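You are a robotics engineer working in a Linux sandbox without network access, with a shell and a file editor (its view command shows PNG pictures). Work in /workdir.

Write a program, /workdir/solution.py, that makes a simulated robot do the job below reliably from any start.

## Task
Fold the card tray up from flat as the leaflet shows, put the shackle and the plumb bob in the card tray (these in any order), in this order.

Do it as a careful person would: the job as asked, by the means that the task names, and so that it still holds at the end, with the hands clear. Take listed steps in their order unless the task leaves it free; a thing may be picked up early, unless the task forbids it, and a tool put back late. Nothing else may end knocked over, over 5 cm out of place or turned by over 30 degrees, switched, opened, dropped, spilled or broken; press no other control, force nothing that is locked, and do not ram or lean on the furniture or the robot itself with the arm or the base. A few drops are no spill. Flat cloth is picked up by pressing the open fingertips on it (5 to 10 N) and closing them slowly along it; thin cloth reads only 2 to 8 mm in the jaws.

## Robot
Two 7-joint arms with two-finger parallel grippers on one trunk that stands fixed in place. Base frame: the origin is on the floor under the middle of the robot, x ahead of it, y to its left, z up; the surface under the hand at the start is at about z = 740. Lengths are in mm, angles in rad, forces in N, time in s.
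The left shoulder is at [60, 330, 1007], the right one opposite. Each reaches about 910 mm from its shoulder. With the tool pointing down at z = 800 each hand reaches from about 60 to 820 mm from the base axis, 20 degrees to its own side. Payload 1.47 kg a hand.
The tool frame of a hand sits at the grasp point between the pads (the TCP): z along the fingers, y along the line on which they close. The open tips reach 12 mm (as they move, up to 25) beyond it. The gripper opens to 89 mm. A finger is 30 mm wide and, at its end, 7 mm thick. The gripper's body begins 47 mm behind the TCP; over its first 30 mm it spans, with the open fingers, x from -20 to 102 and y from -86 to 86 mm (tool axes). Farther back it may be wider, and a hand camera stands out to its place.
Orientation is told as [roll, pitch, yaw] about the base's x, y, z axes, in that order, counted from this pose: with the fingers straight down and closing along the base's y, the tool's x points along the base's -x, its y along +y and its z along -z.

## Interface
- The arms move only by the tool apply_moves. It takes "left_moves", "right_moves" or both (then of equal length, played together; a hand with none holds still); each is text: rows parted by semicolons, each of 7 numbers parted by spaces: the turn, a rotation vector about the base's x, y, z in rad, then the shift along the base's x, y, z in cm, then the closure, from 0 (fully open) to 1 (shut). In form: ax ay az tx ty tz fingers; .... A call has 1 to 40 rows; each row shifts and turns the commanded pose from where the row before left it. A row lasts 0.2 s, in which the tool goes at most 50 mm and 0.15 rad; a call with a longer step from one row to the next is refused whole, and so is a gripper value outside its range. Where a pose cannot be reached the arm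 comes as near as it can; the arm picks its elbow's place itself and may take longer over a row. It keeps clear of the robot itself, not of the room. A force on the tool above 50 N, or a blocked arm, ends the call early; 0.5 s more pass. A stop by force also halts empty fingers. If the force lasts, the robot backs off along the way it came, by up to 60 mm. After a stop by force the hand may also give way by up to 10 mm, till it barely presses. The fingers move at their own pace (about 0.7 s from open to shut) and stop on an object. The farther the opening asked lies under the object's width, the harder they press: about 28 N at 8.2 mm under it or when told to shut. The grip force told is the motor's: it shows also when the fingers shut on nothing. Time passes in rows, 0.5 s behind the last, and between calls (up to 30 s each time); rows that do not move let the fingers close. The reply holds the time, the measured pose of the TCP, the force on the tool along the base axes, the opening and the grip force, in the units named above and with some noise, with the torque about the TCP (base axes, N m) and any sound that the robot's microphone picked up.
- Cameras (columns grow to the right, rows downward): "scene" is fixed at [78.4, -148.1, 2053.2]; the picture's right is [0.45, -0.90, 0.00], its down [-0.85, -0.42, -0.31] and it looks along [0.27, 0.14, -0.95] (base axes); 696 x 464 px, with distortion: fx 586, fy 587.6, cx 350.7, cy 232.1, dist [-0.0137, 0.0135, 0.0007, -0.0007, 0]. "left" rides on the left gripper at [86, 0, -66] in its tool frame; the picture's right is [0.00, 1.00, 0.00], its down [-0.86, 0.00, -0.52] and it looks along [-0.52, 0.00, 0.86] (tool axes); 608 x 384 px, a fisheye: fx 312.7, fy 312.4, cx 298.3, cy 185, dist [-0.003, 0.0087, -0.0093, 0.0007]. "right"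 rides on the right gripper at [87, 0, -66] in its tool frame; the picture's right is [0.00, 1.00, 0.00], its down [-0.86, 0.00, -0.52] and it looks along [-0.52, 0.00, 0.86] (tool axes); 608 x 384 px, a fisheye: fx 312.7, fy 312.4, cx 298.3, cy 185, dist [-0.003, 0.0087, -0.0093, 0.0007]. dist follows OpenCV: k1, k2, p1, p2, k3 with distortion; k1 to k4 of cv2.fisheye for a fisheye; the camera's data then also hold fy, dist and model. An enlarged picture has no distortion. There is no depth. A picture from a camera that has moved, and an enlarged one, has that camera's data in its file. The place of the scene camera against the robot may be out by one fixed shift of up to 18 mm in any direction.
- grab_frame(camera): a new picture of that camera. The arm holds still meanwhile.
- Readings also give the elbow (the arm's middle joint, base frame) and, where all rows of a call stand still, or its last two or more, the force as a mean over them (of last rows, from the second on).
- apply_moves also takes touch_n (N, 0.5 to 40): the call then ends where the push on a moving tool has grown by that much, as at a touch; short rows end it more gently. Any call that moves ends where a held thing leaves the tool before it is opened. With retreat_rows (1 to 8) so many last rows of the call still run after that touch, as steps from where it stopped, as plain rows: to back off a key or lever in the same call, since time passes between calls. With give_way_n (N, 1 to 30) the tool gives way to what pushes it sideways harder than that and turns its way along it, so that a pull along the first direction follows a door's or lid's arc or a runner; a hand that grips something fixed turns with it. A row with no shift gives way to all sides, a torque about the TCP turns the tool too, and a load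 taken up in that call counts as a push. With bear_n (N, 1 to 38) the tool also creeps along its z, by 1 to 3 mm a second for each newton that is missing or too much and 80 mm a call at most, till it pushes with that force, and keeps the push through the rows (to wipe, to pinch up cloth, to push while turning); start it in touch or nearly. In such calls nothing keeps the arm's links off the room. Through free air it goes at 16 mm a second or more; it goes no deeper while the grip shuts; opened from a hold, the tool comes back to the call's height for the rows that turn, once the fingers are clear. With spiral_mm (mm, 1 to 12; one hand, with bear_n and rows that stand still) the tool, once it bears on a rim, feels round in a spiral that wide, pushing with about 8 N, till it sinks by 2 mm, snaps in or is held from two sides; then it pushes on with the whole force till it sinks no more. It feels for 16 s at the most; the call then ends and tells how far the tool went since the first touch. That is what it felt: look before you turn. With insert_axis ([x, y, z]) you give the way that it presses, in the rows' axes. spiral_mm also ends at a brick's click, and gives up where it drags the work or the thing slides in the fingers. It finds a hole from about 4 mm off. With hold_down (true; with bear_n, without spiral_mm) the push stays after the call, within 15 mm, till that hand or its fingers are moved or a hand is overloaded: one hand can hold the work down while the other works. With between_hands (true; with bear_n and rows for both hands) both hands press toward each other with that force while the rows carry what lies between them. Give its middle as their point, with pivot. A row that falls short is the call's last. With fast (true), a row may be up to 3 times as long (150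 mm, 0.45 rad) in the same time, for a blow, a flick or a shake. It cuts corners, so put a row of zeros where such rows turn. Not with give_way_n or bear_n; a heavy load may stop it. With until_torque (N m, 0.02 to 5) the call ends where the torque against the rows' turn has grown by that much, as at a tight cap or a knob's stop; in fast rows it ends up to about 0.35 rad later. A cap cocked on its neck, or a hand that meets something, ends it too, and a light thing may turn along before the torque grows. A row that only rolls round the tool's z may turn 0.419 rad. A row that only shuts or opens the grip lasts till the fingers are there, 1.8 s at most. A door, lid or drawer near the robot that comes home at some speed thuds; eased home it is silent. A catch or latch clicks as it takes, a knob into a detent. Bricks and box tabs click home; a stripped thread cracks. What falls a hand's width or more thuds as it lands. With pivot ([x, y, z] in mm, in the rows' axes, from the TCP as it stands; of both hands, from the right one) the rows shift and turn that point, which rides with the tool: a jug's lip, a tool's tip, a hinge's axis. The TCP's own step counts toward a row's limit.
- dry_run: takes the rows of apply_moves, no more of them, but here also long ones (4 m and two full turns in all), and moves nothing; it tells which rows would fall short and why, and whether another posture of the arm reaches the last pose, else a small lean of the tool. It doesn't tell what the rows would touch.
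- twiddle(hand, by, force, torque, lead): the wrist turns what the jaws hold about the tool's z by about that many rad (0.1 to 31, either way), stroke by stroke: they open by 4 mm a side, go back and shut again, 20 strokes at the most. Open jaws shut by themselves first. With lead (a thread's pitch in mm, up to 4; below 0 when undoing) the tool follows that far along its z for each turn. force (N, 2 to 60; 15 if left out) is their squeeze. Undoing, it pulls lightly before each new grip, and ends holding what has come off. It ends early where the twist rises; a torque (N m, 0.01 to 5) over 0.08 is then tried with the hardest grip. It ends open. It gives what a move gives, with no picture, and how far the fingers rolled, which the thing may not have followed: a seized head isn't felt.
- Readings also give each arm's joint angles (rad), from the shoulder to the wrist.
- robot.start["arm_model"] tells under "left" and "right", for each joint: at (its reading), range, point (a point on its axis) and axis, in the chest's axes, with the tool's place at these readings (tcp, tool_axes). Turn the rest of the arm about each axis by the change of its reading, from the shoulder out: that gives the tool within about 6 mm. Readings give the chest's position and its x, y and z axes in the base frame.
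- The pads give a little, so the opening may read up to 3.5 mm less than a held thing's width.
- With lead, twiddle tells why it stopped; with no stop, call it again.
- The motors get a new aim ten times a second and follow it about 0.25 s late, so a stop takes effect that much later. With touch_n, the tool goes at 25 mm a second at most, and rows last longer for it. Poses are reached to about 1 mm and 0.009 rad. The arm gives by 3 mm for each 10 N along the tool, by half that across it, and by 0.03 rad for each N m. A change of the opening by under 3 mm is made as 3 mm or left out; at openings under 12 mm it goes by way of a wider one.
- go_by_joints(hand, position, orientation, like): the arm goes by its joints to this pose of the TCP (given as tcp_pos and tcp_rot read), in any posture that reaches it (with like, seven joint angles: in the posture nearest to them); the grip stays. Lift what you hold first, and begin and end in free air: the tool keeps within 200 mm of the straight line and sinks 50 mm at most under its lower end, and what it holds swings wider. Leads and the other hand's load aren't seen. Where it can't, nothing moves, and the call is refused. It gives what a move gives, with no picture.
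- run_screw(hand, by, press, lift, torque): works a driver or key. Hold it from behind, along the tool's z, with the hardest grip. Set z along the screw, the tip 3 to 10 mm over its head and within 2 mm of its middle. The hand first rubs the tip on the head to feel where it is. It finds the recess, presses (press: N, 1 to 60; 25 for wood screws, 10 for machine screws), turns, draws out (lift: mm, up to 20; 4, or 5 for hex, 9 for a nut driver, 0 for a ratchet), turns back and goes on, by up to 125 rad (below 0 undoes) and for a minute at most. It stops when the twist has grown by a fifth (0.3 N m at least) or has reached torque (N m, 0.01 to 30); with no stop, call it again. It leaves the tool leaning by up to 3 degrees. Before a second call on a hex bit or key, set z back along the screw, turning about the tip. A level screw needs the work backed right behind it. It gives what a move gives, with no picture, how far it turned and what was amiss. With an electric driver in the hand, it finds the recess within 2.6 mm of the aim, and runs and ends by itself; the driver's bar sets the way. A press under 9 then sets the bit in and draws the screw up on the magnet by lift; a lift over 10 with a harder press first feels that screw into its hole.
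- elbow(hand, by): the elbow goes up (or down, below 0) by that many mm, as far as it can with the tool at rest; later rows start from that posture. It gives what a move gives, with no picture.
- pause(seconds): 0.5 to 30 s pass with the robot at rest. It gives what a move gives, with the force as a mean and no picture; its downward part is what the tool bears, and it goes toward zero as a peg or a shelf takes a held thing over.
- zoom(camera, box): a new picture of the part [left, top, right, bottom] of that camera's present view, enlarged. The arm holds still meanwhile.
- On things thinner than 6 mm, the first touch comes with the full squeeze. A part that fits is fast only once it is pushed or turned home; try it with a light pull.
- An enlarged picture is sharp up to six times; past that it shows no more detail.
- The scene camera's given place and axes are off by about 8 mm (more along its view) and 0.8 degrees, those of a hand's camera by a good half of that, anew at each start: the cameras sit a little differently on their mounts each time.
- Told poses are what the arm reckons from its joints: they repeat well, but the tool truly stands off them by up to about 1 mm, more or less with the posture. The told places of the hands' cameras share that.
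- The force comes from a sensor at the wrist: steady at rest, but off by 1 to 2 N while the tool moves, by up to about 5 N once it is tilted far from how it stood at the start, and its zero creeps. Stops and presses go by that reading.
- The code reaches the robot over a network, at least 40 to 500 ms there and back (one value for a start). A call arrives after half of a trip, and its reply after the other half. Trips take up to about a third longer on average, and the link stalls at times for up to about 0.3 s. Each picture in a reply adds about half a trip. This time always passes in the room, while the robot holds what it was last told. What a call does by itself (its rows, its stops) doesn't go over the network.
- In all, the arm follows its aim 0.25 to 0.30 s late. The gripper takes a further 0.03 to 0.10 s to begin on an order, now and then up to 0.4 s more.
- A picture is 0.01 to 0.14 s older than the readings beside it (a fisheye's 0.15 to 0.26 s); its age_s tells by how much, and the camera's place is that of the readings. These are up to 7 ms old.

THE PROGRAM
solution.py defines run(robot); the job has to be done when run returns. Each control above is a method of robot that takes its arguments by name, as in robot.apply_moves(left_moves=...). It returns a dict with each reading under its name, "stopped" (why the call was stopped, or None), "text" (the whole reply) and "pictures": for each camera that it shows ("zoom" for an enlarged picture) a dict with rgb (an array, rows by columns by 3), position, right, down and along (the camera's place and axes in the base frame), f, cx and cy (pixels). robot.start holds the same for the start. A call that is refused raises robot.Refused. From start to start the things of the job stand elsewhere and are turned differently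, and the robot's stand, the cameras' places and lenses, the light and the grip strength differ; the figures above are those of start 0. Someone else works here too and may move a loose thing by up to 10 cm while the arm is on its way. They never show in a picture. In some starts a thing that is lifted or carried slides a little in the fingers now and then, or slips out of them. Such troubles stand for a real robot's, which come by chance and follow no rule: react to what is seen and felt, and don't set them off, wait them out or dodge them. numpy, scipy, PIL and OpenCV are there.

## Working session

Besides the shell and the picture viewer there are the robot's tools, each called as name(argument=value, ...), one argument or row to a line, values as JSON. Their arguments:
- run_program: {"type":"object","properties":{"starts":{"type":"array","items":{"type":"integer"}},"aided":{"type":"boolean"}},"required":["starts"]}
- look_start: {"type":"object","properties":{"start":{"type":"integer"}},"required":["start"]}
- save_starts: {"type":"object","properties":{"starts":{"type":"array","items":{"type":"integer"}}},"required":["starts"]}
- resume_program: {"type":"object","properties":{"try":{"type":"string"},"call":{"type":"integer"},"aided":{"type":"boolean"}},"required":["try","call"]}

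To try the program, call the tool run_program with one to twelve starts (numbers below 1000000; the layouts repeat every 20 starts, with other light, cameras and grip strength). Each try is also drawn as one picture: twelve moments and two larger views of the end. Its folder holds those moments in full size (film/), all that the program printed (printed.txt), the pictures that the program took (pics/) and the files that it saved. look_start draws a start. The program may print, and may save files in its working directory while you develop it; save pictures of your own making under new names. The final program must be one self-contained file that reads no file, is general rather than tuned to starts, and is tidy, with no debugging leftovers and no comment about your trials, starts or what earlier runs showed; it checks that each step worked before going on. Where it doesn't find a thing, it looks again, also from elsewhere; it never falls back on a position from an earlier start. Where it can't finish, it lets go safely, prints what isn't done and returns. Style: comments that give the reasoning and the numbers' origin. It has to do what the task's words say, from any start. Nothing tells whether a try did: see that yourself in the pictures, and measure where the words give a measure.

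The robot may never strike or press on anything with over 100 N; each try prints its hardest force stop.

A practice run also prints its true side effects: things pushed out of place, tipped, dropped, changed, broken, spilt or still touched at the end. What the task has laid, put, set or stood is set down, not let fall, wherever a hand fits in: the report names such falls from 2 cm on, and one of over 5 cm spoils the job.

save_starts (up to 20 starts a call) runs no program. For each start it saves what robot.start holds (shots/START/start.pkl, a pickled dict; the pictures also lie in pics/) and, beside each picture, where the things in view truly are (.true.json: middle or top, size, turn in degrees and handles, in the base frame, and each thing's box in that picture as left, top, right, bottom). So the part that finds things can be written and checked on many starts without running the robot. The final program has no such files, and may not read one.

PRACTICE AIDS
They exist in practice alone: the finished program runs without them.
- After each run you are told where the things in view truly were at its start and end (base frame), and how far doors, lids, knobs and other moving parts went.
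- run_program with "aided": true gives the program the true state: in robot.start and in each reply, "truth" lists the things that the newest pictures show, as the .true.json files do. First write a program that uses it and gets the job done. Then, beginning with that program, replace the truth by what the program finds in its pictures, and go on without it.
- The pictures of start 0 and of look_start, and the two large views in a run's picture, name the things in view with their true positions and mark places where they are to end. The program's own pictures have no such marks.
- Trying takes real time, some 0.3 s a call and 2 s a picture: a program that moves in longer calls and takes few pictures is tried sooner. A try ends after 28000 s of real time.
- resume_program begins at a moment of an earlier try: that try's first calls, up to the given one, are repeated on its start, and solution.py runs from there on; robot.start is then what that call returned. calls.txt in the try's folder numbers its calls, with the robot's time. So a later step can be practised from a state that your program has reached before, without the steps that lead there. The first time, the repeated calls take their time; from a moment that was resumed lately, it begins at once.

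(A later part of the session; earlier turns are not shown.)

```bash
cd /workdir && cat src/d_fold.py src/e_load.py
```

```text
# ---------------------------------------------------------------------------------------------
# Folding
#
# A crease is springy up to about 15 degrees and keeps about 0.6 of what it is bent beyond that,
# a little more when it is held there. So each panel is bent well past its angle. One shut hand
# always pins the card to the table while the other works, and fingers push with their pads or
# shut against each other, because an open finger curls when it is pushed on its back.


class Folder:
    """The single moves of the folding. Each begins and ends with both hands in the air."""

    def __init__(self, arms):
        self.arms = arms

    def park_left(self, tray):
        with contextlib.suppress(OutOfReach):
            self.arms.travel(left=np.r_[360., tray.xy[1] + 300, tray.z + 230, LEFT_YAW, 0, 0, 0])

    def come_over(self, hand, tray, pose, height=HIGH):
        """From the air to 60 mm over a pose, by way of a height that clears the card."""
        self.arms.travel(**{hand: [changed(pose, max(60, tray.z + height - pose[2])), changed(pose, 60)]})

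    def pin(self, hand, tray, x, y, yaw, lean, gap=0., force=PIN_FORCE):
        # A leaning tip hangs lower with its corner, which is 12 mm from its middle at most.
        pose = tray.pose((x, y, CARD + 4 + 12 * sin(np.hypot(*lean))), yaw, lean, gap)
        self.come_over(hand, tray, pose)
        self.arms.move(**{hand: [changed(pose, 10), pose]}, step=25, rest=1)
        self.arms.press([hand], 12)
        self.arms.lean_on(hand, force)

    def let_go(self, tray, height=HIGH):
        self.arms.rise(HANDS, tray.z + height)
        self.park_left(tray)

    def slide(self, tray, side, way):
        """Slides the flat blank through the places of a way. Fingertips on top of it grip it hardly
        better than the table does, so they stand on the table in two opposite notches of its outline.
        They turn with it, square in the notches, so that no corner of the card gets past them."""
        def finger(hand, place, play, z):
            sign = 1 if hand == 'left' else -1
            return Frame(*place, tray.z).pose((*(NOTCH + SHUT_HALF + play) * (side, 1) * sign, z), 90 * sign)

        arms, floor = self.arms, {}
        for hand in HANDS[::-1]:
            self.come_over(hand, tray, finger(hand, way[0], 7, 0), LOW)
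        arms.move(*[finger(hand, way[0], 7, 8) for hand in HANDS], step=25, rest=1)
        for hand in HANDS:
            pose = finger(hand, way[0], 7, 0)
            touched = arms.move(**{hand: changed(pose, -4)}, step=3, touch_n=3)
            # A finger that finds no table is past its edge, and must not catch on that.
            floor[hand] = arms.aim[hand][2] - pose[2] if touched else 0.
            if floor[hand] > 1.5:
                raise Failed('a finger came down on the blank')
            arms.move(**{hand: changed(pose, floor[hand])})
        places = [way[0]] + [place for a, b in zip(way, way[1:]) for place in np.linspace(a, b, 9)[1:]]
        arms.move(*[finger(hand, way[0], 1.2, floor[hand]) for hand in HANDS], step=3)
        arms.move(*[[finger(hand, place, 1.2, floor[hand]) for place in places] for hand in HANDS], step=10, rest=1)
        arms.move(*[finger(hand, way[-1], 5, floor[hand]) for hand in HANDS], step=4)
        self.let_go(tray, LOW)

    def bite(self, hand, pose_at, outward, force):
        """Slides a pad that rests on the table against the card's edge till it bears with that
        force. Gives how much farther in than planned that is; the pad gives about 1 mm for each N."""
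        idle, extra = self.arms.force(hand)[:2], 0.
        for _ in range(5):
            self.arms.move(**{hand: pose_at(extra)}, step=4, rest=3)
            lack = force - (self.arms.force(hand)[:2] - idle) @ outward
            if abs(lack) < 1:
                break
            extra += np.clip(0.9 * lack, -2, 3)
        if lack > force / 2:
            raise Failed('the pad did not meet the edge of the card')
        return extra

    def crease_near_wall(self, tray, harder):
        """No finger gets under flat card. So the right hand pins the near wall, and the left pad
        presses on the blank's far edge and swings the whole blank up by friction. The near wall
        then stands about 20 degrees off the table."""
        def pad(x, z, lean=8):
            return tray.pose((x, 0, z), LEFT_YAW, (lean, 0), 44, side=(1, 0))

        def swung(angle, squeeze):
            radius = 2 * WALL_HINGE + WALL - 0.5 - squeeze
            return pad(radius * cos(angle) - WALL_HINGE, floor + radius * sin(angle), 8 + 0.3 * angle)

        arms = self.arms
        self.pin('right', tray, -80, 0, WALL_YAW, (-15, 0))
        self.come_over('left', tray, pad(113, 7))
        arms.move(left=pad(113, 7), step=25, rest=1)
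        floor = 7 - arms.feel_table('left', pad(113, 7)) - 0.3
        extra = self.bite('left', lambda more: swung(0, 5 + more), spin((1, 0), tray.yaw), 5 + harder)
        arms.move(left=[swung(angle, by + extra) for angle, by in ((3, 6), (8, 9), (15, 10))], step=6)
        arms.move(left=[swung(angle, by + extra) for angle, by in ((25, 10), (35, 9), (45, 8), (55, 7), (66, 7))],
                  step=12, rest=3)
        arms.move(left=[swung(*at) for at in ((50, 8), (35, 6), (20, 4), (10, 0), (8, -12))], step=15)
        self.let_go(tray)

    def crease_far_wall(self, tray):
        """The left hand pins the far wall, and the right pad goes under the raised near wall and
        swings the blank up the other way."""
        def pad(x, z):
            return tray.pose((x, 0, z), WALL_YAW, (-20, 0), 44, side=(-1, 0))

        def swung(angle, squeeze):
            # The near wall's edge leads the floor by 8 degrees and rests 15 mm up the pad.
            radius = 156 - squeeze
            return pad(WALL_HINGE - radius * cos(angle + 8) + 15 * sin(20),
                       CARD / 2 + radius * sin(angle + 8) - 15 * cos(20))

        self.come_over('right', tray, pad(-114, 8))
        self.pin('left', tray, 82, 0, LEFT_YAW, (24, 12))
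        self.arms.move(right=pad(-114, 8), step=25, rest=1)
        self.arms.move(right=[swung(*at) for at in ((0, 3), (5, 4), (15, 5), (25, 5))], step=6)
        self.arms.move(right=[swung(angle, 5) for angle in (35, 45, 55, 62)], step=12, rest=3)
        self.arms.move(right=[swung(*at) for at in ((50, 8), (35, 6), (20, 4), (10, 0), (8, -12))], step=15)
        self.let_go(tray)

    def raise_wall(self, tray, side):
        """A shut finger turns a creased long wall over onto the floor (160 degrees) and bears on
        it; it then springs back to about upright. The finger's back slopes by 23 degrees, so
        that lean sets it plumb. Each hand also leans to its own side to keep off the other arm."""
        worker, yaw, lean = ('left', LEFT_YAW, (23, 22)) if side == FAR else ('right', WALL_YAW, (-27, -14))

        def finger(x, z):
            return tray.pose((side * x, 0, z), yaw, lean, side=(-side, 0), back=TIP)

        def turned(angle):
            if angle <= 85:       # the finger's back pushes the wall's edge
                return finger(WALL_HINGE - 3.5 + WALL * cos(angle), max(13, WALL * sin(angle) - 12))
            # Past upright the tip rides on the wall's outer face, 38 mm from the hinge.
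            return finger(WALL_HINGE + 38 * cos(angle) + 1.5 * sin(angle), 4.5 + 38 * sin(angle) - 1.5 * cos(angle))

        if side == FAR:
            self.pin('right', tray, -14, -5, WALL_YAW, (-24, 0))
            self.come_over(worker, tray, finger(114, 13))
        else:
            self.come_over(worker, tray, finger(114, 13))
            self.pin('left', tray, 14, 5, LEFT_YAW, (10, 22))
        self.arms.move(**{worker: finger(114, 13)}, step=25)
        self.arms.move(**{worker: [turned(angle) for angle in (25, 40, 55, 70, 85, 100, 115, 130, 145, 150)]}, step=8)
        self.arms.move(**{worker: self.arms.aim[worker]}, rest=75, bear_n=20)      # for 15 s
        self.arms.move(**{worker: [turned(140), turned(120), finger(56, 42), finger(75, 48), finger(80, 90)]}, step=10)
        self.let_go(tray)

    def pin_for_end(self, tray, force=30.):
        """The left hand pins the floor with two spread fingers, so that the tray can't turn."""
        self.pin('left', tray, 0, 44, LEFT_YAW, (0, 12), 44, force)

    def turn_ear_in(self, tray, side, top):
        """A shut finger sweeps an ear of the right end round to `top` degrees, from where it
        springs back to about square. It pushes low, 31 mm from the hinge, or the wall would tip."""
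        def turned(angle, z=12):
            off = CARD / 2 + TIP * abs(sin(angle)) + 15 * abs(cos(angle))    # the tip is 30 mm wide
            point = (side * (WALL_HINGE - 31 * sin(angle) + off * cos(angle)),
                     -(EAR_HINGE + 31 * cos(angle) + off * sin(angle)), z)
            # A lean toward the robot as well would stretch the wrist out straight.
            return tray.pose(point, END_YAW, (max(0, 7 * side * cos(angle)), -22))

        entry = tray.pose((side * 116, -114, 12), END_YAW, (0, -22))    # clear of an ear that stands out
        self.come_over('right', tray, entry, LOW)
        self.arms.move(right=entry, step=25)
        self.arms.move(right=[turned(angle) for angle in np.linspace(0, top, 12)], step=10, rest=10)
        self.arms.move(right=[turned(angle) for angle in np.linspace(top, 80, 7)] + [turned(80, 80)], step=15)

    def raise_flap(self, tray, harder):
        """A pad curls the flat flap's end up by friction, goes under it, and stands the flap up."""
        def pad(y, z, lean):
            return tray.pose((0, -y, z), END_YAW, (0, -lean), 44, side=(0, -1))

        def curled(angle, squeeze):
            radius = 50.5 - squeeze
            return pad(BLANK_END - 50.5 + radius * cos(angle), floor + radius * sin(angle), 8)

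        self.come_over('right', tray, pad(200, 9, 8))
        self.arms.move(right=pad(200, 9, 8), step=25, rest=1)
        floor = 9 - self.arms.feel_table('right', pad(200, 9, 8), 14) - 0.3
        extra = self.bite('right', lambda more: curled(0, 3.5 + more), spin((0, -1), tray.yaw), 4.5 + harder)
        for angle, by in ((6, 4.5), (15, 6), (30, 7), (45, 7), (58, 7)):
            self.arms.move(right=curled(angle, by + extra), step=4)
        self.arms.move(right=[curled(45, 5), curled(30, 2), curled(20, -8), pad(198, 4, 20)], step=8)
        over = ((183, 4), (177, 14), (167, 28), (152, 44), (130, 62), (105, 77), (85, 84), (68, 83), (55, 74), (47, 58))
        self.arms.move(right=[pad(y, z, 20) for y, z in over], step=8, rest=2)
        back = ((55, 76), (70, 88), (100, 92), (130, 88), (160, 85), (165, 115))
        self.arms.move(right=[pad(y, z, 20) for y, z in back], step=15)

    def crease_ridge(self, tray):
        """Shut fingers hold the outer wall up and wipe the narrow ridge panel over. Left to itself
        the next crease would take all of the bend, and the tabs would hang over their slots."""
        def finger(y, z, lean):
            return tray.pose((0, -y, z), END_YAW, (0, -lean), side=(0, 1), back=TIP)

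        self.arms.travel(right=finger(160, 110, 24))
        self.arms.move(right=finger(150, 40, 24), step=25)
        wipe = ((120, 40, 24), (100, 44, 24), (92, 52, 24), (88, 57, 24), (84, 57, 22), (81, 55, 18),
                (79, 52, 14), (77, 50, 10), (76, 47, 6), (76, 45, 4))
        self.arms.move(right=[finger(*at) for at in wipe], step=6, rest=4)
        back = ((80, 58, 15), (95, 58, 22), (135, 55, 24), (150, 75, 28))
        self.arms.move(right=[finger(*at) for at in back], step=10)

    @staticmethod
    def astride(tray, y, z, lean, gap):
        """The right hand astride the right end wall, its outer pad at y."""
        return tray.pose((0, -y, z), END_YAW, (0, -lean), gap, side=(0, -1))

    def roll_over(self, tray):
        """One finger turns the inner wall over and down while the other keeps the outer wall up.
        That one passes the wall's top 6 mm outside of it, so as not to come down on the ridge."""
        def inner(y, z, lean):
            return tray.pose((0, -y, z), END_YAW, (0, -lean), 48, side=(0, 1), back=TIP)

        self.arms.move(right=inner(150, 80, 30), rest=2)
        over = ((115, 80, 30), (90, 82, 30), (68, 78, 30), (55, 70, 26), (47, 57, 15))
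        self.arms.move(right=[inner(*at) for at in over], step=8)
        down = ((97, 37, 8, 43), (92, 27, 4, 35), (91, 10, 0, 28))
        self.arms.move(right=[self.astride(tray, *at) for at in down], step=5, rest=1)

    def straddle(self, tray):
        """From the air to where roll_over ends, for an end wall that stays folded by itself."""
        self.come_over('right', tray, self.astride(tray, 96, 10, 0, 34))
        self.arms.move(right=[self.astride(tray, *at) for at in ((96, 24, 0, 34), (93, 10, 0, 28))], step=8, rest=1)

    def latch(self, tray):
        """The hand rises as it shuts, so the pad lifts the tabs over the floor instead of wedging
        them. Sinking again with a light grip it draws them into the slots, where they click."""
        arms, before = self.arms, self.arms.clicks
        with self.on_wall():
            for y, z, gap in ((91, 11, 25), (91, 14, 21), (91, 18, 17), (91, 22, 13), (90.5, 26, 9), (90.5, 27, 5.5)):
                arms.move(right=self.astride(tray, y, z, 0, gap), step=1.5, rest=2)
            for z in (16, 12, 8, 5, 2, -1, -4):       # the last of these only bend the arm
                arms.move(right=self.astride(tray, 90.5, z, 0, 5.5), step=2, rest=2)
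                if arms.clicks > before or arms.force('right')[2] > 28:
                    break
            arms.move(right=self.astride(tray, 90.5, 14, 0, 5.5), step=4)

    def square_ridge(self, tray):
        """The tabs click with the ridge still 10 degrees up; shut fingers press it level."""
        pose = tray.pose((0, -END_HINGE + 4.5, 58), END_YAW)
        self.arms.move(right=changed(pose, 15), rest=4)
        self.arms.move(right=pose, step=8, rest=1)
        for force in (10, 17, 24):
            self.arms.press(['right'], force)

    def carry(self, tray, grip, place):
        """Lifts the tray a little by the wall that the right hand is astride of, and sets it down
        at the place. The creases are far stiffer than the card is heavy."""
        arms = self.arms
        held_at = spin(grip[:2] - tray.xy, -tray.yaw)
        way = np.linspace(np.r_[tray.xy, tray.yaw], place, 25)
        poses = [np.r_[at[:2] + spin(held_at, at[2]), grip[2] + 10, grip[3] + at[2] - tray.yaw, grip[4:]] for at in way]
        with self.on_wall():
            arms.move(right=grip, step=2, rest=4)
            if not 1 < arms.gap('right') < 14:
                raise Failed('the fingers did not close on the wall')
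            arms.move(right=poses[0], step=5)
            arms.move(right=poses, rest=2)
            arms.move(right=changed(poses[-1], -10), step=3, touch_n=5)

    def shift(self, tray, place):
        """Moves the tray by its far wall, which is the first to stand."""
        grip = tray.pose((WALL_HINGE, 0, 18), WALL_YAW, gap=40)
        self.come_over('right', tray, grip)
        self.arms.move(right=grip, step=10)
        self.carry(tray, changed(grip, gap=0), place)

    def turn_round(self, tray, place):
        """Sets the tray down at the place with its finished right end to the left."""
        self.straddle(tray)
        self.arms.move(right=self.astride(tray, 90.5, 12, 0, 16), step=2, rest=2)
        self.carry(tray, self.astride(tray, 88, 12, 0, 5), place + (0, 0, 180))

    @contextlib.contextmanager
    def on_wall(self):
        """Whatever happens while the right hand grips a wall, it opens before it rises."""
        try:
            yield
        finally:
            self.arms.move(right=changed(self.arms.aim['right'], gap=34), rest=3)
            self.arms.rise(['right'], TABLE_Z + LOW)


# ---------------------------------------------------------------------------------------------
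# Loading

# Each thing lies across the tray, whose inside is 110 by 158 mm. width: between the pads;
# offset: from the thing's middle to its frame; head: the side that its pin's head stands out to;
# berth: how far from the tray's middle it goes; lean: of the hand, away from the end wall.
Kind = collections.namedtuple('Kind', 'name faces brass width offset head berth lean')
KINDS = (Kind('shackle', shackle_faces, False, 45, 0, -1, 21, 0),
         Kind('plumb bob', bob_faces, True, 28, 5, 1, 38, 8))
TIPS_UP = 2.5                     # fingertips over what a thing lies on
CARRY = 85.                       # a carried thing clears the walls by 33 mm, enough if it tilts in the grip


class Loader:
    """Takes a thing with the right hand and sets it down in the tray."""

    def __init__(self, arms):
        self.arms = arms
        self.taken = None         # the pose in which the held thing was gripped
        self.twist = 0.           # and its yaw, counted from the hand's

    @staticmethod
    def grip(kind, at):
        """The pose that holds a thing across its middle. Of the two yaws that do so, this one is
        farther from the ends of the wrist's range."""
        return at.pose((0, 0, TIPS_UP), wrap(at.yaw + 130, 180) - 130 - at.yaw, gap=kind.width)

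    def hover(self, kind, at):
        """Comes to where the hand's camera has the thing in the middle of its picture."""
        pose = changed(self.grip(kind, at), 75, OPEN)
        self.arms.fly('right', changed(pose, 60))
        self.arms.travel(right=pose)

    def take(self, kind, at, table):
        arms = self.arms
        pose = changed(self.grip(kind, at), gap=kind.width + 22)
        arms.move(right=changed(pose, 60), rest=1)
        if arms.move(right=pose, step=5, touch_n=6):
            if arms.aim['right'][2] - pose[2] < BOARD_THICK:
                self.nudge(at, table)
            raise Failed('a finger met something beside the ' + kind.name)
        arms.move(right=changed(pose, gap=kind.width - 14), rest=4)       # the hardest grip
        if not self.holds(kind):
            self.release()
            raise Failed('the fingers did not close on the ' + kind.name)
        arms.carrying, self.taken, self.twist = True, arms.aim['right'], at.yaw - pose[3]
        arms.move(right=changed(self.taken, CARRY - (at.z - TABLE_Z)), step=15)

    def nudge(self, at, table):
        """With a finger on the board's rim the grip would be too high to hold. Just over the rim,
        that finger closes the 11 mm to the thing and pushes it 25 mm clear."""
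        shift = max((0, 36), (0, -36), key=lambda point: table.off_board(np.r_[at.xy, at.yaw], [point]))
        pose = changed(self.arms.aim['right'], 2)
        self.arms.move(right=[pose, pose + np.r_[spin(shift, at.yaw), np.zeros(5)]], step=5, rest=1)

    def holds(self, kind):
        return abs(self.arms.gap('right') - kind.width + 2) < 6    # the pads give about 2 mm

    def bring(self, kind, tray, half):
        """Carries the held thing over the left (1) or right (-1) half of the tray; with half 0,
        over the one that its head points to. Gives the thing's frame there."""
        arms = self.arms
        now = arms.aim['right']
        yaw = wrap(tray.yaw + 130, 180) - 130
        facing = np.sign(cos(self.twist + yaw - tray.yaw))
        half = half or facing * kind.head
        spot = np.array([facing * kind.offset, half * kind.berth, CARRY])
        over = tray.pose(spot + (0, 0, TIPS_UP), yaw - tray.yaw, (0, -half * kind.lean), kind.width)
        over = changed(over, gap=now[6])
        # First toward the robot, then along the table: that way passes in front of the leaflet.
        # The hand turns only over the tray, where that can't take its elbow outward.
        arms.move(right=[np.r_[min(now[0], over[0] + 120), now[1:]], np.r_[over[:3], now[3:]], over], step=30, rest=2)
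        if not self.holds(kind):
            arms.carrying = arms.gap('right') > now[6] + 3        # something still keeps the fingers apart
            raise Failed('the %s slipped' % kind.name)
        x, y, z = tray.to_base(spot)
        return Frame(x, y, tray.yaw + 90 - 90 * facing, z)

    def lower(self, depth):
        """Lowers the held thing till it touches. Gives how much higher than expected that is."""
        over = self.arms.aim['right']
        self.arms.move(right=changed(over, -6 - depth), step=4, touch_n=3)
        return self.arms.aim['right'][2] - (over[2] - depth)

    def set_down(self, shift):
        """Shifts the thing that hangs over the tray, and lets go of it only down inside."""
        self.arms.move(right=self.arms.aim['right'] + np.r_[shift, np.zeros(5)], step=10)
        if self.lower(CARRY - CARD) > 30:         # the other thing is 24 mm high at most, a wall 49
            raise Failed("the thing came down on the tray's wall")
        self.release()

    def put_back(self):
        """Sets the held thing down where it was taken from, which is known to be free."""
        over = changed(self.taken, CARRY)
        self.arms.rise(['right'], over[2])
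        now = self.arms.aim['right']
        self.arms.move(right=[np.r_[now[:3], over[3:]], np.r_[min(now[0], over[0]), over[1:]], over], step=30, rest=2)
        self.lower(CARRY)
        self.release()

    def release(self):
        """The fingers open only a little, to keep off the tray's walls and what lies in it."""
        self.arms.carrying = False
        self.arms.move(right=changed(self.arms.aim['right'], gap=self.arms.gap('right') + 10), rest=3)
        self.arms.rise(['right'], TABLE_Z + HIGH)
```

```bash
cd /workdir && cat src/f_job.py
```

```text
# ---------------------------------------------------------------------------------------------
# The job

# Views of the whole table: the camera's x, y and height, and the hand's lean. They keep the
# fingers above the leaflet, which is 270 mm tall, and fill in what the fingers hide in each other.
OVERVIEW = ((520, -160, 430, -35), (540, -160, 410, -19), (480, 0, 390, -10),
            (540, 150, 410, -19), (520, 150, 430, -35))
WIDER_OVERVIEW = ((500, 230, 410, -19), (500, 0, 430, -42), (560, -300, 410, -19))
# A perfect match is 1 and bare table 0.
SEEN = 0.42                       # above the 0.3 that one metal thing shares with the other's outline
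TRAY_SEEN = 0.35                  # shade, grain and the things inside may take half of the card away


class Job:
    """Does the steps in order, and looks after each whether it worked."""

    def __init__(self, robot):
        self.robot, self.arms, self.eyes = robot, Arms(robot), Eyes()
        self.folder, self.loader = Folder(self.arms), Loader(self.arms)
        self.table = self.shape = None
        self.views = []           # the newest pictures of the tray
        self.folded = False
        self.missing = KINDS

    @property
    def tray(self):
        return Frame(*self.shape[:3], TABLE_Z)

    def grab(self):
        return self.robot.grab_frame(camera='right')['pictures']['right']

    def picture(self, x, y, height, lean=0., yaw=END_YAW):
        """A picture with the camera at that height over (x, y)."""
        gap = self.arms.aim['right'][6] if self.arms.carrying else OPEN
        self.arms.fly('right', np.r_[(x, y, TABLE_Z + height) - tool_axes(yaw, lean) @ CAMERA, yaw, lean, 0, gap])
        return self.grab()

    def picture_of(self, spot):
        """The camera is tilted by 31 degrees; a lean of 19 puts the spot well above the fingers in
        the picture. Far spots are seen aslant, which keeps the hand off the leaflet."""
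        x = min(spot[0] + 10, 560)
        return self.picture(x, spot[1], 320, -19 - np.degrees(np.arctan2(spot[0] + 10 - x, 320)))

    def pictures_of_tray(self):
        """One from above for the tray's place, and one from aslant for the angles of its panels."""
        return [self.picture_of(self.shape), self.picture(*self.shape[:2] + (120, -100), 260)]

    def survey(self):
        """Finds everything, and how the camera sits on its mount."""
        self.arms.fly('left', np.r_[360., 420, TABLE_Z + 310, LEFT_YAW, 0, 0, 0])
        self.folder.park_left(Frame(400, 200, 0, TABLE_Z))
        pictures = []
        for views in (OVERVIEW, WIDER_OVERVIEW):
            pictures += [self.picture(*view) for view in views]
            self.shape = self.eyes.find_blank(pictures)
            if self.shape is not None and self.eyes.find_board(pictures, self.shape):
                break
        else:
            raise Failed('the flat blank or the board is not in sight')
        above = np.clip(self.shape[:2], (400, -100), (470, 140))      # in easy reach and clear of the left arm
        around = [self.picture(*above - spin((CAMERA[0], 0), yaw), 346, 0, yaw) for yaw in (-30, -105, -180, -255)]
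        self.views = self.pictures_of_tray()
        self.shape = self.eyes.calibrate(around + self.views, self.shape)
        self.table = self.eyes.find_table(pictures + around)
        self.look()

    def face_tray(self):
        """Names the tray's sides and ends by where they are now."""
        if abs(wrap(self.shape[2])) > 90:
            self.shape = self.shape[TURNED_ROUND]
        self.shape[2] = wrap(self.shape[2], 180)

    def look(self, **creases):
        """Measures the tray anew. If it isn't where it was left, the search widens."""
        elsewhere = [OVERVIEW[1:4], WIDER_OVERVIEW]
        for _ in range(5):
            self.face_tray()
            self.views = self.pictures_of_tray()
            shape, match = self.eyes.find_tray(self.views, self.shape, **creases)
            if match > TRAY_SEEN and (np.abs(shape - self.shape)[:3] < 40).all():
                self.shape = shape
                return
            if match < TRAY_SEEN and elsewhere:
                found = [self.eyes.find_tray([self.picture(*view)], self.shape) for view in elsewhere.pop(0)]
                shape, match = max(found, key=lambda result: result[1])
            if match > TRAY_SEEN:     # creases are measured only in pictures that are aimed at the tray
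                self.shape[:3] = shape[:3]
        raise Failed('the tray is not in sight')

    def let_go(self):
        """Sets down what is held, and lifts both hands clear."""
        arms = self.arms
        if arms.carrying:
            self.loader.put_back()
        if arms.leaning:          # the pin stays till the other hand is clear of the springy card
            with contextlib.suppress(Failed):
                arms.lean_on(arms.leaning, 15)
                arms.rise(set(HANDS) - {arms.leaning}, TABLE_Z + HIGH)
        arms.rise(HANDS, TABLE_Z + HIGH)

    def attempt(self, act, *arguments):
        """A move that goes wrong is broken off; the next look tells what it has left."""
        try:
            act(*arguments)
        except Failed as error:
            print('Broken off:', error)
            self.let_go()
            self.folder.park_left(self.tray)

    def repeat(self, trouble, act, done, **creases):
        """Does a step, again and harder if need be, till the pictures show that it is done."""
        for harder in range(4):
            self.place_tray()
            self.attempt(act, harder)
            self.look(**creases)
            if done():
                return
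        raise Failed(trouble)

    def place_tray(self):
        """Brings the tray to where there is room for the next steps, unless it is there."""
        def bring():
            if self.shape[WALLS[FAR]] > 60:
                self.folder.shift(self.tray, goal)
                self.shape[:3] = goal
            else:
                side, way = self.table.way_to(self.shape[:3], goal)
                self.folder.slide(self.tray, side, way)
                if abs(way[0, 2] - self.shape[2]) > 90:
                    self.shape = self.shape[TURNED_ROUND]
                self.shape[:3] = goal

        room = self.table.room_for_ends if self.shape[WALLS[NEAR]] > 60 else self.table.room_for_walls
        goal = self.table.best_place(room, self.table.room_for_ends)
        for tries in itertools.count():
            if (np.abs(self.shape[:3] - goal) < (30, 40, 6)).all() and room(self.shape[:3]) > min(room(goal) - 8, 2):
                return
            if tries == 5:
                raise Failed('the tray could not be brought to a free place')
            self.attempt(bring)
            self.look()

    def fold(self):
        def turn_round(_):
            goal = self.table.best_place(self.table.room_for_ends)
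            self.folder.turn_round(self.tray, goal)
            self.shape[:3] = goal + (0, 0, 180)

        # A crease that took stands at about 20 degrees, a raised wall at 95.
        self.repeat('the near wall takes no crease', lambda harder: self.folder.crease_near_wall(self.tray, harder),
                    lambda: self.shape[WALLS[NEAR]] > 10, walls=[NEAR])
        self.repeat('the far wall takes no crease', lambda _: self.folder.crease_far_wall(self.tray),
                    lambda: self.shape[WALLS[FAR]] > 8, walls=WALLS)
        for side in WALLS:
            self.repeat('a long wall does not stand', lambda _: self.folder.raise_wall(self.tray, side),
                        lambda: self.shape[WALLS[side]] > 85, walls=[side])
        self.fold_end()
        self.repeat('the tray could not be turned round', turn_round, lambda: self.shape[FLAPS[LEFT][0]] > 80)
        self.fold_end()
        self.folded = True

    def fold_end(self):
        """Folds the right end: the ears in, then the end wall up, over them and into its slots."""
        def open_ears():
            return [side for side in WALLS if self.shape[EARS[side, RIGHT]] < 78]

        def turn_ears(harder):
            folder.pin_for_end(self.tray)
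            for side in open_ears():
                folder.turn_ear_in(self.tray, side, 160 + 3 * harder)
            folder.let_go(self.tray)

        def raise_flap(harder):
            folder.pin_for_end(self.tray)
            folder.raise_flap(self.tray, harder)
            folder.let_go(self.tray)

        def close_flap(_):
            folder.pin_for_end(self.tray, PIN_FORCE)
            if self.shape[FLAPS[RIGHT]].sum() > 235:      # of 270: it is wedged short of the slots
                folder.straddle(self.tray)
            else:
                folder.crease_ridge(self.tray)
                folder.roll_over(self.tray)
            folder.latch(self.tray)
            if self.arms.clicks > clicks:
                folder.square_ridge(self.tray)
            folder.let_go(self.tray)

        folder, clicks, outer = self.folder, self.arms.clicks, FLAPS[RIGHT][0]
        self.repeat('an ear does not stay in', turn_ears, lambda: not open_ears(), ears=WALLS)
        self.shape[list(WALLS.values())] = 89.    # the ears have drawn the walls upright
        self.repeat('an end flap does not rise', raise_flap, lambda: self.shape[outer] > 33, flap=True)
        self.repeat('the tabs do not click into their slots', close_flap,
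                    lambda: self.arms.clicks > clicks and self.shape[outer] > 80, flap=True)
        self.shape[FLAPS[RIGHT]] = FLAP_STAGES[-1]

    def load(self):
        inside = {}
        for turn in range(8):
            # In turns, because one thing may be in the way of the other.
            self.attempt(self.put_in, self.missing[turn % len(self.missing)], -np.sign(sum(inside.values())))
            self.look()
            inside = self.contents()
            self.missing = [kind for kind in KINDS if kind not in inside]
            if not self.missing:
                return
        raise Failed('a thing could not be put in')

    def put_in(self, kind, half):
        """A picture from over the tray tells whether that is still there, and whether the thing has
        slid in the fingers; either way it would come down on a wall."""
        self.pick_up(kind)
        held, picture = self.loader.bring(kind, self.tray, half), self.grab()
        shape, match = self.eyes.find_tray([picture], self.shape)
        if match < TRAY_SEEN or (np.abs(shape - self.shape)[:3] > 7).any():
            self.look()
            held, picture = self.loader.bring(kind, self.tray, half), self.grab()
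        seen, match = self.eyes.find_thing(picture, kind, held.xy, 20, held.z)
        slid = spin(seen.xy - held.xy, -held.yaw)[0] if match > SEEN else 0.
        self.loader.set_down(spin((-np.clip(slid, -30, 30), 0), held.yaw))

    def contents(self):
        """The things that lie in the tray, each with its place along it."""
        inside = {}
        for kind in KINDS:
            at, match = self.eyes.find_thing(self.views[0], kind, self.tray.xy, 70, TABLE_Z + CARD)
            place = spin(at.xy - self.tray.xy, -self.tray.yaw)
            if match > SEEN and (np.abs(place) < (45, 70)).all():
                inside[kind] = place[1]
        return inside

    def lying(self, picture, kind, spot, radius):
        """The frame of a thing that lies on the board or on the table, or None."""
        at, match = self.eyes.find_thing(picture, kind, spot, radius, TABLE_Z + BOARD_THICK)
        if self.table.off_board(np.r_[at.xy, 0], [(0, 0)]) > 0:
            at, match = self.eyes.find_thing(picture, kind, at.xy, 20, TABLE_Z)
        return at if match > SEEN else None

    def pick_up(self, kind):
        """Finds a thing, from the board to the tray, and grips it once it lies still under the hand."""
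        board = self.table.board.xy
        for spot in (board, (board + self.tray.xy) / 2, board + (90, -90), board - (70, 90), self.tray.xy):
            at = self.lying(self.picture_of(spot), kind, spot, 170)
            for _ in range(3):
                if at is None:
                    break
                self.loader.hover(kind, at)
                before, at = at, self.lying(self.grab(), kind, at.xy, 110)
                if at and np.linalg.norm(at.xy - before.xy) < 15 and abs(wrap(at.yaw - before.yaw)) < 15:
                    return self.loader.take(kind, at, self.table)
        raise Failed('the %s is not in sight' % kind.name)


def run(robot):
    job = Job(robot)
    try:
        job.survey()
        job.fold()
        job.load()
    except (Failed, robot.Refused) as error:
        undone = ['the tray is not folded'] * (not job.folded)
        undone += ['the %s is not in the tray' % kind.name for kind in job.missing]
        print('Not done: %s (%s).' % (', '.join(undone), error))
        with contextlib.suppress(Failed, robot.Refused):
            job.let_go()
```

```bash
cd /workdir && cat src/b_see.py
```

```text
# ---------------------------------------------------------------------------------------------
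# Seeing
#
# Pictures of the right hand's camera are redrawn as plans of the table. A model of the thing
# looked for is drawn into the same plan, and moved and folded till the two agree.

FAR, NEAR = 1, -1
RIGHT, LEFT = -1, 1
# The tray's shape is a vector: x, y, yaw, and then the angles of its creases at these indices.
WALLS = {FAR: 3, NEAR: 4}
EARS = {(FAR, RIGHT): 5, (NEAR, RIGHT): 6, (FAR, LEFT): 7, (NEAR, LEFT): 8}
FLAPS = {RIGHT: [9, 10, 11], LEFT: [12, 13, 14]}      # outer wall, ridge, inner wall
TURNED_ROUND = [0, 1, 2, 4, 3, 8, 7, 6, 5, 12, 13, 14, 9, 10, 11]
# Angles of a wall and its two ears; pressing the wall onto the floor bends the ears outward.
WALL_STAGES = [(wall, 0, 0) for wall in range(0, 101, 5)] + [(wall, -43, -43) for wall in range(60, 131, 5)]
# Shapes that an end flap goes through on its way from flat to latched.
FLAP_STAGES = np.array([(0, 0, 0), (0, 8, 25), (47, 14, 27), (51, 38, 27), (70, 62, 60), (89, 91, 88)], float)


def tray_faces(shape):
    """The card's faces as (corners, outward normal, colour) in the tray's frame. The colour's
    channels are those of Eyes.card_in: card at all, card that faces up, dark cut edge or slot."""
    faces = []

    def panel(origin, along, across, outline, cuts):
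        normal = np.cross(along, across)
        outline = np.array(outline, float)
        middle = origin + outline @ [along, across]
        for way in (normal, -normal):
            faces.append((middle + way * CARD / 2, way, (1, np.clip(way[2] * 2 - 0.3, 0, 1), 0)))
        for i in cuts:
            run = outline[i] - outline[i - 1]
            way = (run[1] * along - run[0] * across) / np.linalg.norm(run)
            corners = middle[[i - 1, i, i, i - 1]] + np.outer([1, 1, -1, -1], normal * CARD / 2)
            faces.append((corners, way, (1, np.clip(way[2] * 2 - 1, 0, 0.5), 1)))

    def strip(length, half, half_at_end):    # it laps over its hinges, which closes the bends
        return [(-1.5, -half), (length, -half_at_end), (length, half_at_end), (-1.5, half)]

    x, y, z = np.eye(3)
    panel(z * CARD / 2 - y * END_HINGE, y, x, strip(2 * END_HINGE, WALL_HINGE, WALL_HINGE), [])
    for side, end in EARS:
        slot = [(side * across, end * along, CARD + 0.1) for across, along in ((18, 80), (42, 80), (42, 84), (18, 84))]
        faces.append((np.array(slot), z, (0, 0, 1)))
    for side, index in WALLS.items():
        hinge = x * side * WALL_HINGE + z * CARD / 2
        up = x * side * cos(shape[index]) + z * sin(shape[index])
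        inward = z * cos(shape[index]) - x * side * sin(shape[index])
        panel(hinge, up, y, strip(WALL, EAR_HINGE, EAR_HINGE), [2])
        for end in (RIGHT, LEFT):
            angle = shape[EARS[side, end]]
            panel(hinge + y * end * EAR_HINGE, y * end * cos(angle) + inward * sin(angle), up,
                  [(-1.5, 4), (53, 4), (53, 30.5), (28, 44.5), (-1.5, 46)], [1, 2, 3, 4])
    for end, indices in FLAPS.items():
        hinge = y * end * END_HINGE + z * CARD / 2
        panels = ((OUTER, 1.5, 58, 58, [1, 3]), (RIDGE, 1.5, 54, 54, []), (INNER, 0, 54, 51, [1, 2, 3]))
        for angle, (length, lap, half, half_at_end, cuts) in zip(np.cumsum(shape[indices]), panels):
            along = y * end * cos(angle) + z * sin(angle)
            panel(hinge, along, x, strip(length + lap, half, half_at_end), cuts)
            hinge = hinge + along * length
    return faces


def board_faces(_):
    corners = [(x * BOARD_HALF[0], y * BOARD_HALF[1], BOARD_THICK) for x, y in ((1, 1), (1, -1), (-1, -1), (-1, 1))]
    return [(np.array(corners), None, (1, 1, 0))]


def rod(start, end, radius, end_radius=None, colour=(1, 0, 0), sides=12):
    """A level round bar or cone. The colour's channels are steel and brass."""
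    start, end = np.array(start, float), np.array(end, float)
    across = np.cross(end - start, (0, 0, 1))
    angles = np.arange(sides) * 360 / sides
    ring = np.outer(cos(angles), across / np.linalg.norm(across)) + np.outer(sin(angles), (0, 0, 1))
    return np.vstack([start + ring * radius, end + ring * (radius if end_radius is None else end_radius)]), None, colour


def shackle_faces(_):
    """Measured in close views. x runs from the pin to the bow; the pin's head points to -y."""
    bow = [(-28.5, -17)] + [(10.5 + 17 * cos(a), 17 * sin(a)) for a in range(-90, 91, 30)] + [(-28.5, 17)]
    bow = [(x, y, 8.3 - x / 10) for x, y in bow]
    pin = [rod((-28.5, a, 11), (-28.5, b, 11), radius)
           for a, b, radius in ((-22, 24, 5.5), (-22.5, -11.5, 11), (11.5, 22.5, 11), (-35, -24, 7))]
    return [rod(a, b, 5.5) for a, b in zip(bow, bow[1:])] + pin


def bob_faces(_):
    """Measured in close views. x runs from the point to the knob; the body is a hexagon."""
    return [rod((-49.5, 0, 12), (-19.5, 0, 12), 0.5, 12), rod((-19.5, 0, 12), (19.5, 0, 12), 13, sides=6),
            rod((20, 0, 12), (26, 0, 12), 4.5, colour=(0, 1, 0)), rod((26, 0, 12), (32, 0, 12), 8, colour=(0, 1, 0))]


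class Model:
    """A thing to look for: its faces for a given shape, and the height of what it lies on."""

    def __init__(self, faces, z):
        self.faces, self.z = functools.lru_cache(32)(lambda angles: faces(np.r_[0, 0, 0, angles])), z

    def placed(self, shape):
        """All corners and normals in the base frame, with each face's span of corners and colour."""
        corners, normals, colours = zip(*self.faces(tuple(shape[3:])))
        ends = np.cumsum([len(face) for face in corners])
        normals = np.array([np.zeros(3) if normal is None else normal for normal in normals])
        return (Frame(*shape[:3], self.z).to_base(np.vstack(corners)), Frame(0, 0, shape[2], 0).to_base(normals),
                np.c_[np.r_[0, ends[:-1]], ends], np.array(colours, float))


def camera_of(picture, mount):
    """The camera's place and axes, corrected by how it sits on its mount (mm and degrees)."""
    axes = np.array([picture['right'], picture['down'], picture['along']])
    return picture['position'] + mount[:3] @ axes, Rotation.from_rotvec(np.radians(mount[3:])).as_matrix() @ axes


class Plan:
    """Channels of a fisheye picture on a level grid; rows run along x and columns along y."""

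    def __init__(self, picture, channels, mount, centre, half, z, step):
        self.picture, self.z, self.step = picture, z, step
        self.corner = np.asarray(centre, float) - half
        self.position, self.axes = camera_of(picture, mount)
        self.grid = self.corner + step * np.moveaxis(np.indices(np.int32(2 * np.ones(2) * half / step)), 0, -1)
        ray = (np.dstack([self.grid, np.full(self.grid.shape[:2], z)]) - self.position) @ self.axes.T
        out = np.hypot(ray[..., 0], ray[..., 1]) + 1e-9
        angle = np.arctan2(out, ray[..., 2])
        bent = angle * np.polyval([*picture['dist'][3::-1], 1], angle ** 2) / out
        column = np.float32(picture['cx'] + picture['f'] * bent * ray[..., 0])
        row = np.float32(picture['cy'] + picture['fy'] * bent * ray[..., 1])
        self.seen = cv2.remap(cv2.GaussianBlur(channels, (0, 0), step / 3), column, row, cv2.INTER_LINEAR)
        # The open fingers hide two bands that slant outward from row 235 on; the palm begins at row 370.
        aside = np.abs(column - picture['cx'])
        finger = (row > 218) & (aside > 82) & (aside < 175 + 0.9 * (row - 235))
        inside = (row > 2) & (row < 352) & (column > 2) & (column < channels.shape[1] - 3) & (angle < 1.05)
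        self.valid = np.float32(inside & ~finger)

    def hide(self, frame, half):
        self.valid *= (np.abs(spin(self.grid - frame.xy, -frame.yaw)) > half).any(-1)

    def draw(self, placed, mount=None):
        """What the plan would show of a model; with a mount, if the camera sat that way."""
        corners, normals, spans, colours = placed
        position, axes = (self.position, self.axes) if mount is None else camera_of(self.picture, mount)
        rays = (corners - position) @ axes.T @ self.axes
        spots = self.position[:2] + rays[:, :2] * (self.z - self.position[2]) / rays[:, 2:]
        pixels = np.int32(np.round((spots - self.corner)[:, ::-1] / self.step * 16))
        middles = np.add.reduceat(corners, spans[:, 0]) / np.diff(spans)
        facing = ((position - middles) * normals).sum(1) >= 0
        canvas = np.zeros(self.seen.shape, np.uint8)
        for i in np.argsort(middles[:, 2] - 1e-3 * np.linalg.norm(position - middles, axis=1)):
            if facing[i]:
                hull = cv2.convexHull(pixels[spans[i, 0]:spans[i, 1]])
                cv2.fillConvexPoly(canvas, hull, (colours[i] * 255).tolist(), cv2.LINE_AA, 4)
        return np.float32(canvas) / 255

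    def misfit(self, placed, blur, mount=None):
        difference = (self.draw(placed, mount) - self.seen) * self.valid[..., None]
        every = max(1, int(blur / self.step))
        return cv2.GaussianBlur(difference, (0, 0), blur / self.step)[::every, ::every].ravel() * every * self.step

    def search(self, model, shape, yaws, loyalty=0.):
        """Slides the model over the plan at each yaw. Gives the best shape. One that faces the
        other way than the given shape has to be better by the part `loyalty`."""
        middle = self.grid[len(self.grid) // 2, self.grid.shape[1] // 2]
        evidence = (self.seen[..., :2] - 0.5) * self.valid[..., None]
        best = (-np.inf, shape)
        for yaw in yaws:
            drawn = self.draw(model.placed(np.r_[middle, yaw, shape[3:]]))[..., :2]
            rim = cv2.dilate(drawn.max(-1), np.ones((9, 9))) - drawn.max(-1)    # wide areas of the colour don't match
            score = sum(cv2.filter2D(evidence[..., i], -1, drawn[..., i] - rim, borderType=cv2.BORDER_CONSTANT)
                        for i in range(2))
            score -= loyalty * np.abs(score) * (abs(wrap(yaw - shape[2])) > 90)
            at = np.unravel_index(score.argmax(), score.shape)
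            if score[at] > best[0]:
                best = (score[at], np.r_[self.grid[at], yaw, shape[3:]])
        return best[1]

    def match(self, model, shape, channel=0, slack=1):
        """The part of the model that shows as it should, less the part of its rim that does too.
        The rim begins `slack` cells out. Up to a third of the model may be out of view."""
        drawn = self.draw(model.placed(shape))[..., channel]
        inner, outer = (cv2.dilate(drawn, np.ones((2 * cells + 1,) * 2)) for cells in (slack, slack + 4))
        rim = (outer - inner) * self.valid
        shown = self.seen[..., channel] * self.valid
        return ((shown * drawn).sum() / max((drawn * self.valid).sum(), drawn.sum() * 2 / 3, 1)
                - (shown * rim).sum() / max(rim.sum(), 1))


def least_squares(misfit, start, steps, blurs, spread=np.inf):
    """Gauss-Newton over the entries whose step is not 0, from blurred plans to sharp ones.
    `spread` is how far each entry is expected to be from its start."""
    free = np.flatnonzero(steps)
    scale, values = np.asarray(steps, float)[free], np.array(start, float)
    prior = 20 * (scale / np.broadcast_to(spread, values.shape)[free]) ** 2    # a misfit of 20 mm² is one sigma
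    for blur in blurs:
        here = misfit(values, blur)
        rates = np.array([misfit(values + step, blur) - misfit(values - step, blur)
                          for step in np.diag(steps)[free]]) / 2
        curvature = np.float64(rates @ rates.T) + np.diag(prior)
        change = np.linalg.solve(curvature + 1e-3 * np.diag(np.diag(curvature)) + 0.05 * np.eye(len(free)),
                                 rates @ here + prior * (values - start)[free] / scale)
        values[free] -= np.clip(change, -8, 8) * scale
    return values


def fit(plans, model, shape, creases=(), blurs=(5, 5, 3, 3, 1.5, 1.5), turn=0.4):
    """Refines a thing's place and the angles of the given creases."""
    def misfit(values, blur):
        placed = model.placed(values)
        return np.concatenate([plan.misfit(placed, blur) for plan in plans])

    steps, spread = np.zeros(len(shape)), np.full(len(shape), 10.)
    steps[:3], spread[:3], steps[list(creases)] = (1, 1, turn), np.inf, 2
    return least_squares(misfit, shape, steps, blurs, spread)


def ramp(values, low, high):
    return np.clip((values - low) / (high - low), 0, 1)


class Eyes:
    """Finds the things of the job in pictures."""

    def __init__(self):
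        self.tray_model = Model(tray_faces, TABLE_Z)
        self.mount = np.zeros(6)
        self.card = None          # the card's colour measures under this light
        self.contrast = 0.07      # how much yellower than the table's wood it is
        self.board = None

    @staticmethod
    def colours(picture):
        """Three log ratios that don't depend on brightness, and the log of the brightness.
        Yellowness: the weight 0.85 cancels sheen and shade, and card lies 0.05 to 0.08 above the wood.
        Green: card that faces up lies 0.08 above the wood.
        Blue: grey lies 0.45 above card, and brass 0.8 below it."""
        red, green, blue = np.moveaxis(np.log(cv2.GaussianBlur(np.float32(picture['rgb']), (0, 0), 0.7) + 4), -1, 0)
        return np.dstack([green - red - 0.85 * (blue - green), green - red, blue - red, green])

    def card_in(self, picture):
        yellow, green, blue, _ = np.moveaxis(self.colours(picture) - self.card, -1, 0)
        light = np.log(np.float32(picture['rgb']).mean(-1) + 4)
        dark = cv2.morphologyEx(light, cv2.MORPH_BLACKHAT, cv2.getStructuringElement(cv2.MORPH_ELLIPSE, (9, 9)))
        channels = np.dstack([ramp(yellow / self.contrast, -0.75, -0.2), ramp(green, -0.065, -0.02),
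                              ramp(dark, 0.05, 0.4)])
        return np.float32(channels * ramp(blue, 0.25, 0.15)[..., None])

    def metal_in(self, picture):
        _, _, blue, light = np.moveaxis(self.colours(picture) - self.card, -1, 0)
        steel = ramp(blue, 0.06, 0.22) * ramp(light, -1.3, -1.0)      # the fingers are grey too, but nearly black
        return np.float32(np.dstack([steel, ramp(blue, -0.3, -0.5), 0 * blue]))

    def brown_and_white_in(self, picture):
        _, _, blue, light = np.moveaxis(self.colours(picture) - self.card, -1, 0)
        channels = np.dstack([ramp(blue, 0.25, 0.12), ramp(blue, 0.12, 0.25)])
        return np.float32(channels * ramp(light, -1.4, -1)[..., None])

    def mosaic(self, pictures, channels_in):
        """One coarse plan of the whole table from several pictures; the nearest view counts most."""
        plans = [Plan(picture, channels_in(picture), self.mount, (500, 20), (400, 480), TABLE_Z, 3)
                 for picture in pictures]
        weights = [plan.valid / (np.linalg.norm(plan.grid - plan.position[:2], axis=-1) + 200) ** 4 for plan in plans]
        whole = plans[0]
        whole.seen = np.float32(sum(plan.seen * weight[..., None] for plan, weight in zip(plans, weights))
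                                / (sum(weights)[..., None] + 1e-30))
        whole.valid = np.float32(sum(weights) > 0)
        return whole

    def find_blank(self, pictures):
        """Finds the flat blank, or None, and learns the card's colour from it."""
        colours = self.mosaic(pictures, self.colours)
        middle = (np.abs(colours.grid - (500, 0)) < (110, 330)).all(-1) & (colours.valid > 0)
        # Most of the table's middle is wood, so this is a first guess at the card's colour.
        self.card = np.percentile(colours.seen[middle], 25, axis=0) + (0.075, 0.085, 0.09, 0.4)
        card = self.mosaic(pictures, self.card_in)
        blank = card.search(self.tray_model, np.zeros(15), range(-90, 90, 5))
        blank = fit([card], self.tray_model, blank, blurs=(6, 4, 4))
        if card.match(self.tray_model, blank) < 0.45:
            return None
        inside = card.draw(self.tray_model.placed(blank))[..., 0]
        around = cv2.dilate(inside, np.ones((31, 31))) - inside
        self.card, wood = (np.median(colours.seen[part * card.valid > 0.9], axis=0) for part in (inside, around))
        self.contrast = np.clip(self.card[0] - wood[0], 0.045, 0.075)
        return blank

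    def find_board(self, pictures, blank):
        """Finds the board that the things lie on, or None."""
        card, model = self.mosaic(pictures, self.card_in), Model(board_faces, TABLE_Z)
        card.valid *= 1 - cv2.dilate(card.draw(self.tray_model.placed(blank))[..., 0], np.ones((3, 3)))
        board = fit([card], model, card.search(model, np.zeros(3), range(-90, 90, 6)), blurs=(6, 4, 4), turn=1)
        self.board = Frame(*board, TABLE_Z) if card.match(model, board) > 0.3 else None
        return self.board

    def find_table(self, pictures):
        """The table's near edge runs along y; it is where brown begins. The leaflet's foot is the
        line with most brown before it and white behind."""
        plan = self.mosaic(pictures, self.brown_and_white_in)
        ahead = np.abs(plan.grid[0, :, 1] - 100) < 250
        edge = plan.grid[np.cumsum((0.5 * plan.valid - plan.seen[..., 0])[:120, ahead].sum(1)).argmax(), 0, 0]
        best = (15, Frame(900, 0, 0, TABLE_Z))    # a foot shorter than 15 samples of 6 mm is none
        for yaw in range(-36, 37):
            spots = Frame(0, 100, yaw, 0).to_base(np.moveaxis(np.mgrid[400:900:2, -500:500:6, :1], 0, -1)[:, :, 0])
            row, column = np.moveaxis(np.float32((spots[..., :2] - plan.corner) / plan.step), -1, 0)
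            brown, white = np.moveaxis(cv2.remap(plan.seen, column, row, cv2.INTER_LINEAR), -1, 0)
            score = (np.minimum(brown[:-8], brown[3:-5]) * np.minimum(white[5:-3], white[8:])).sum(1)
            if score.max() > best[0]:
                best = (score.max(), Frame(*spots[score.argmax() + 4, len(spots[0]) // 2, :2], yaw, TABLE_Z))
        return Table(edge + 10, best[1], self.board)      # the edge is seen from afar, to about 10 mm

    def tray_plans(self, pictures, shape, half=(190, 250), step=1.5):
        plans = [Plan(picture, self.card_in(picture), self.mount, shape[:2], half, TABLE_Z, step)
                 for picture in pictures]
        for plan in plans:        # the board is as yellow as card
            plan.hide(self.board, BOARD_HALF + 12)
        return plans

    def calibrate(self, pictures, blank):
        """Views of the blank from all sides agree only with the camera's true place on its mount,
        which is off by some 4 mm and 0.5 degrees."""
        def misfit(values, blur):
            placed = self.tray_model.placed(np.r_[values[:3], blank[3:]])
            return np.concatenate([plan.misfit(placed, blur, values[3:]) for plan in plans])

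        plans = self.tray_plans(pictures, blank, 240)
        values = least_squares(misfit, np.r_[blank[:3], self.mount], [1, 1, 0.4, 1, 1, 1.5, 0.2, 0.2, 0.4],
                               (6, 6, 3, 3, 1.5, 1.5, 1.5), [np.inf] * 3 + [4] * 3 + [0.5] * 3)
        self.mount = values[3:]
        return np.r_[values[:3], blank[3:]]

    def find_tray(self, pictures, shape, **creases):
        """Measures the tray where it was left, and also where a coarse search of the first picture
        puts it, in case it has been moved. Gives the better shape and how well it matches."""
        plan, = self.tray_plans(pictures[:1], shape, (300, 350), 3)
        elsewhere = plan.search(self.tray_model, shape, shape[2] + np.arange(-180, 180, 5), 0.1)
        found = self.measure_tray(pictures, shape, **creases)
        if (np.abs(elsewhere - found[0])[:3] > (8, 8, 5)).any():
            other = self.measure_tray(pictures, elsewhere, **creases)
            if other[1] > found[1] + 0.03:
                return other
        return found

    def measure_tray(self, pictures, shape, walls=(), ears=(), flap=False):
        """Measures the tray's place, and the angles of the named walls and right ears and of the
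        right flap. Gives the shape and how well it matches."""
        def choose(indices, choices):
            def cost(angles):
                shape[indices] = angles
                placed = self.tray_model.placed(shape)
                return sum(np.square(plan.misfit(placed, 1.5)).sum() for plan in plans)
            shape[indices] = min(choices, key=cost)

        plans = self.tray_plans(pictures, shape)
        shape = fit(plans, self.tray_model, shape, blurs=(8, 8, 5, 3))
        creases = [WALLS[side] for side in walls] + [EARS[side, RIGHT] for side in ears] + FLAPS[RIGHT] * flap
        for side in walls:
            choose([WALLS[side], EARS[side, RIGHT], EARS[side, LEFT]], WALL_STAGES)
        for side in ears:
            choose(EARS[side, RIGHT], range(-60, 121, 6))
        if flap:
            choose(FLAPS[RIGHT], np.vstack([np.linspace(a, b, 8) for a, b in zip(FLAP_STAGES, FLAP_STAGES[1:])]))
        shape = fit(plans, self.tray_model, shape, creases, (3, 3, 1.5, 1.5, 1.5))
        return shape, plans[0].match(self.tray_model, shape, slack=4)

    def find_thing(self, picture, kind, near, radius, z):
        """Looks for a thing that lies at height z. Gives its frame and how well it matches."""
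        model, channels = Model(kind.faces, z), self.metal_in(picture)
        coarse = Plan(picture, channels, self.mount, near, radius + 50, z + 12, 1.5)
        shape = coarse.search(model, np.zeros(3), range(0, 360, 8))
        fine = Plan(picture, channels, self.mount, shape[:2], 70, z + 12, 0.6)
        shape = fit([fine], model, shape, blurs=(3, 3, 2, 1, 1), turn=1.5)
        # A leg of the shackle looks much like the bob's body; a little brass tells them apart.
        shows_knob = not kind.brass or fine.match(model, shape, channel=1) > 0.08
        return Frame(*shape, z), fine.match(model, shape) * shows_knob
```

```bash
cd /workdir && ./mk src/a_core.py src/b_see.py src/c_plan.py src/d_fold.py src/e_load.py src/f_job.py && wc -l solution.py && grep -n "open(\|pickle\|truth\|spy" solution.py; cp solution.py dev/final_067.py
```

```text
1426 solution.py
```

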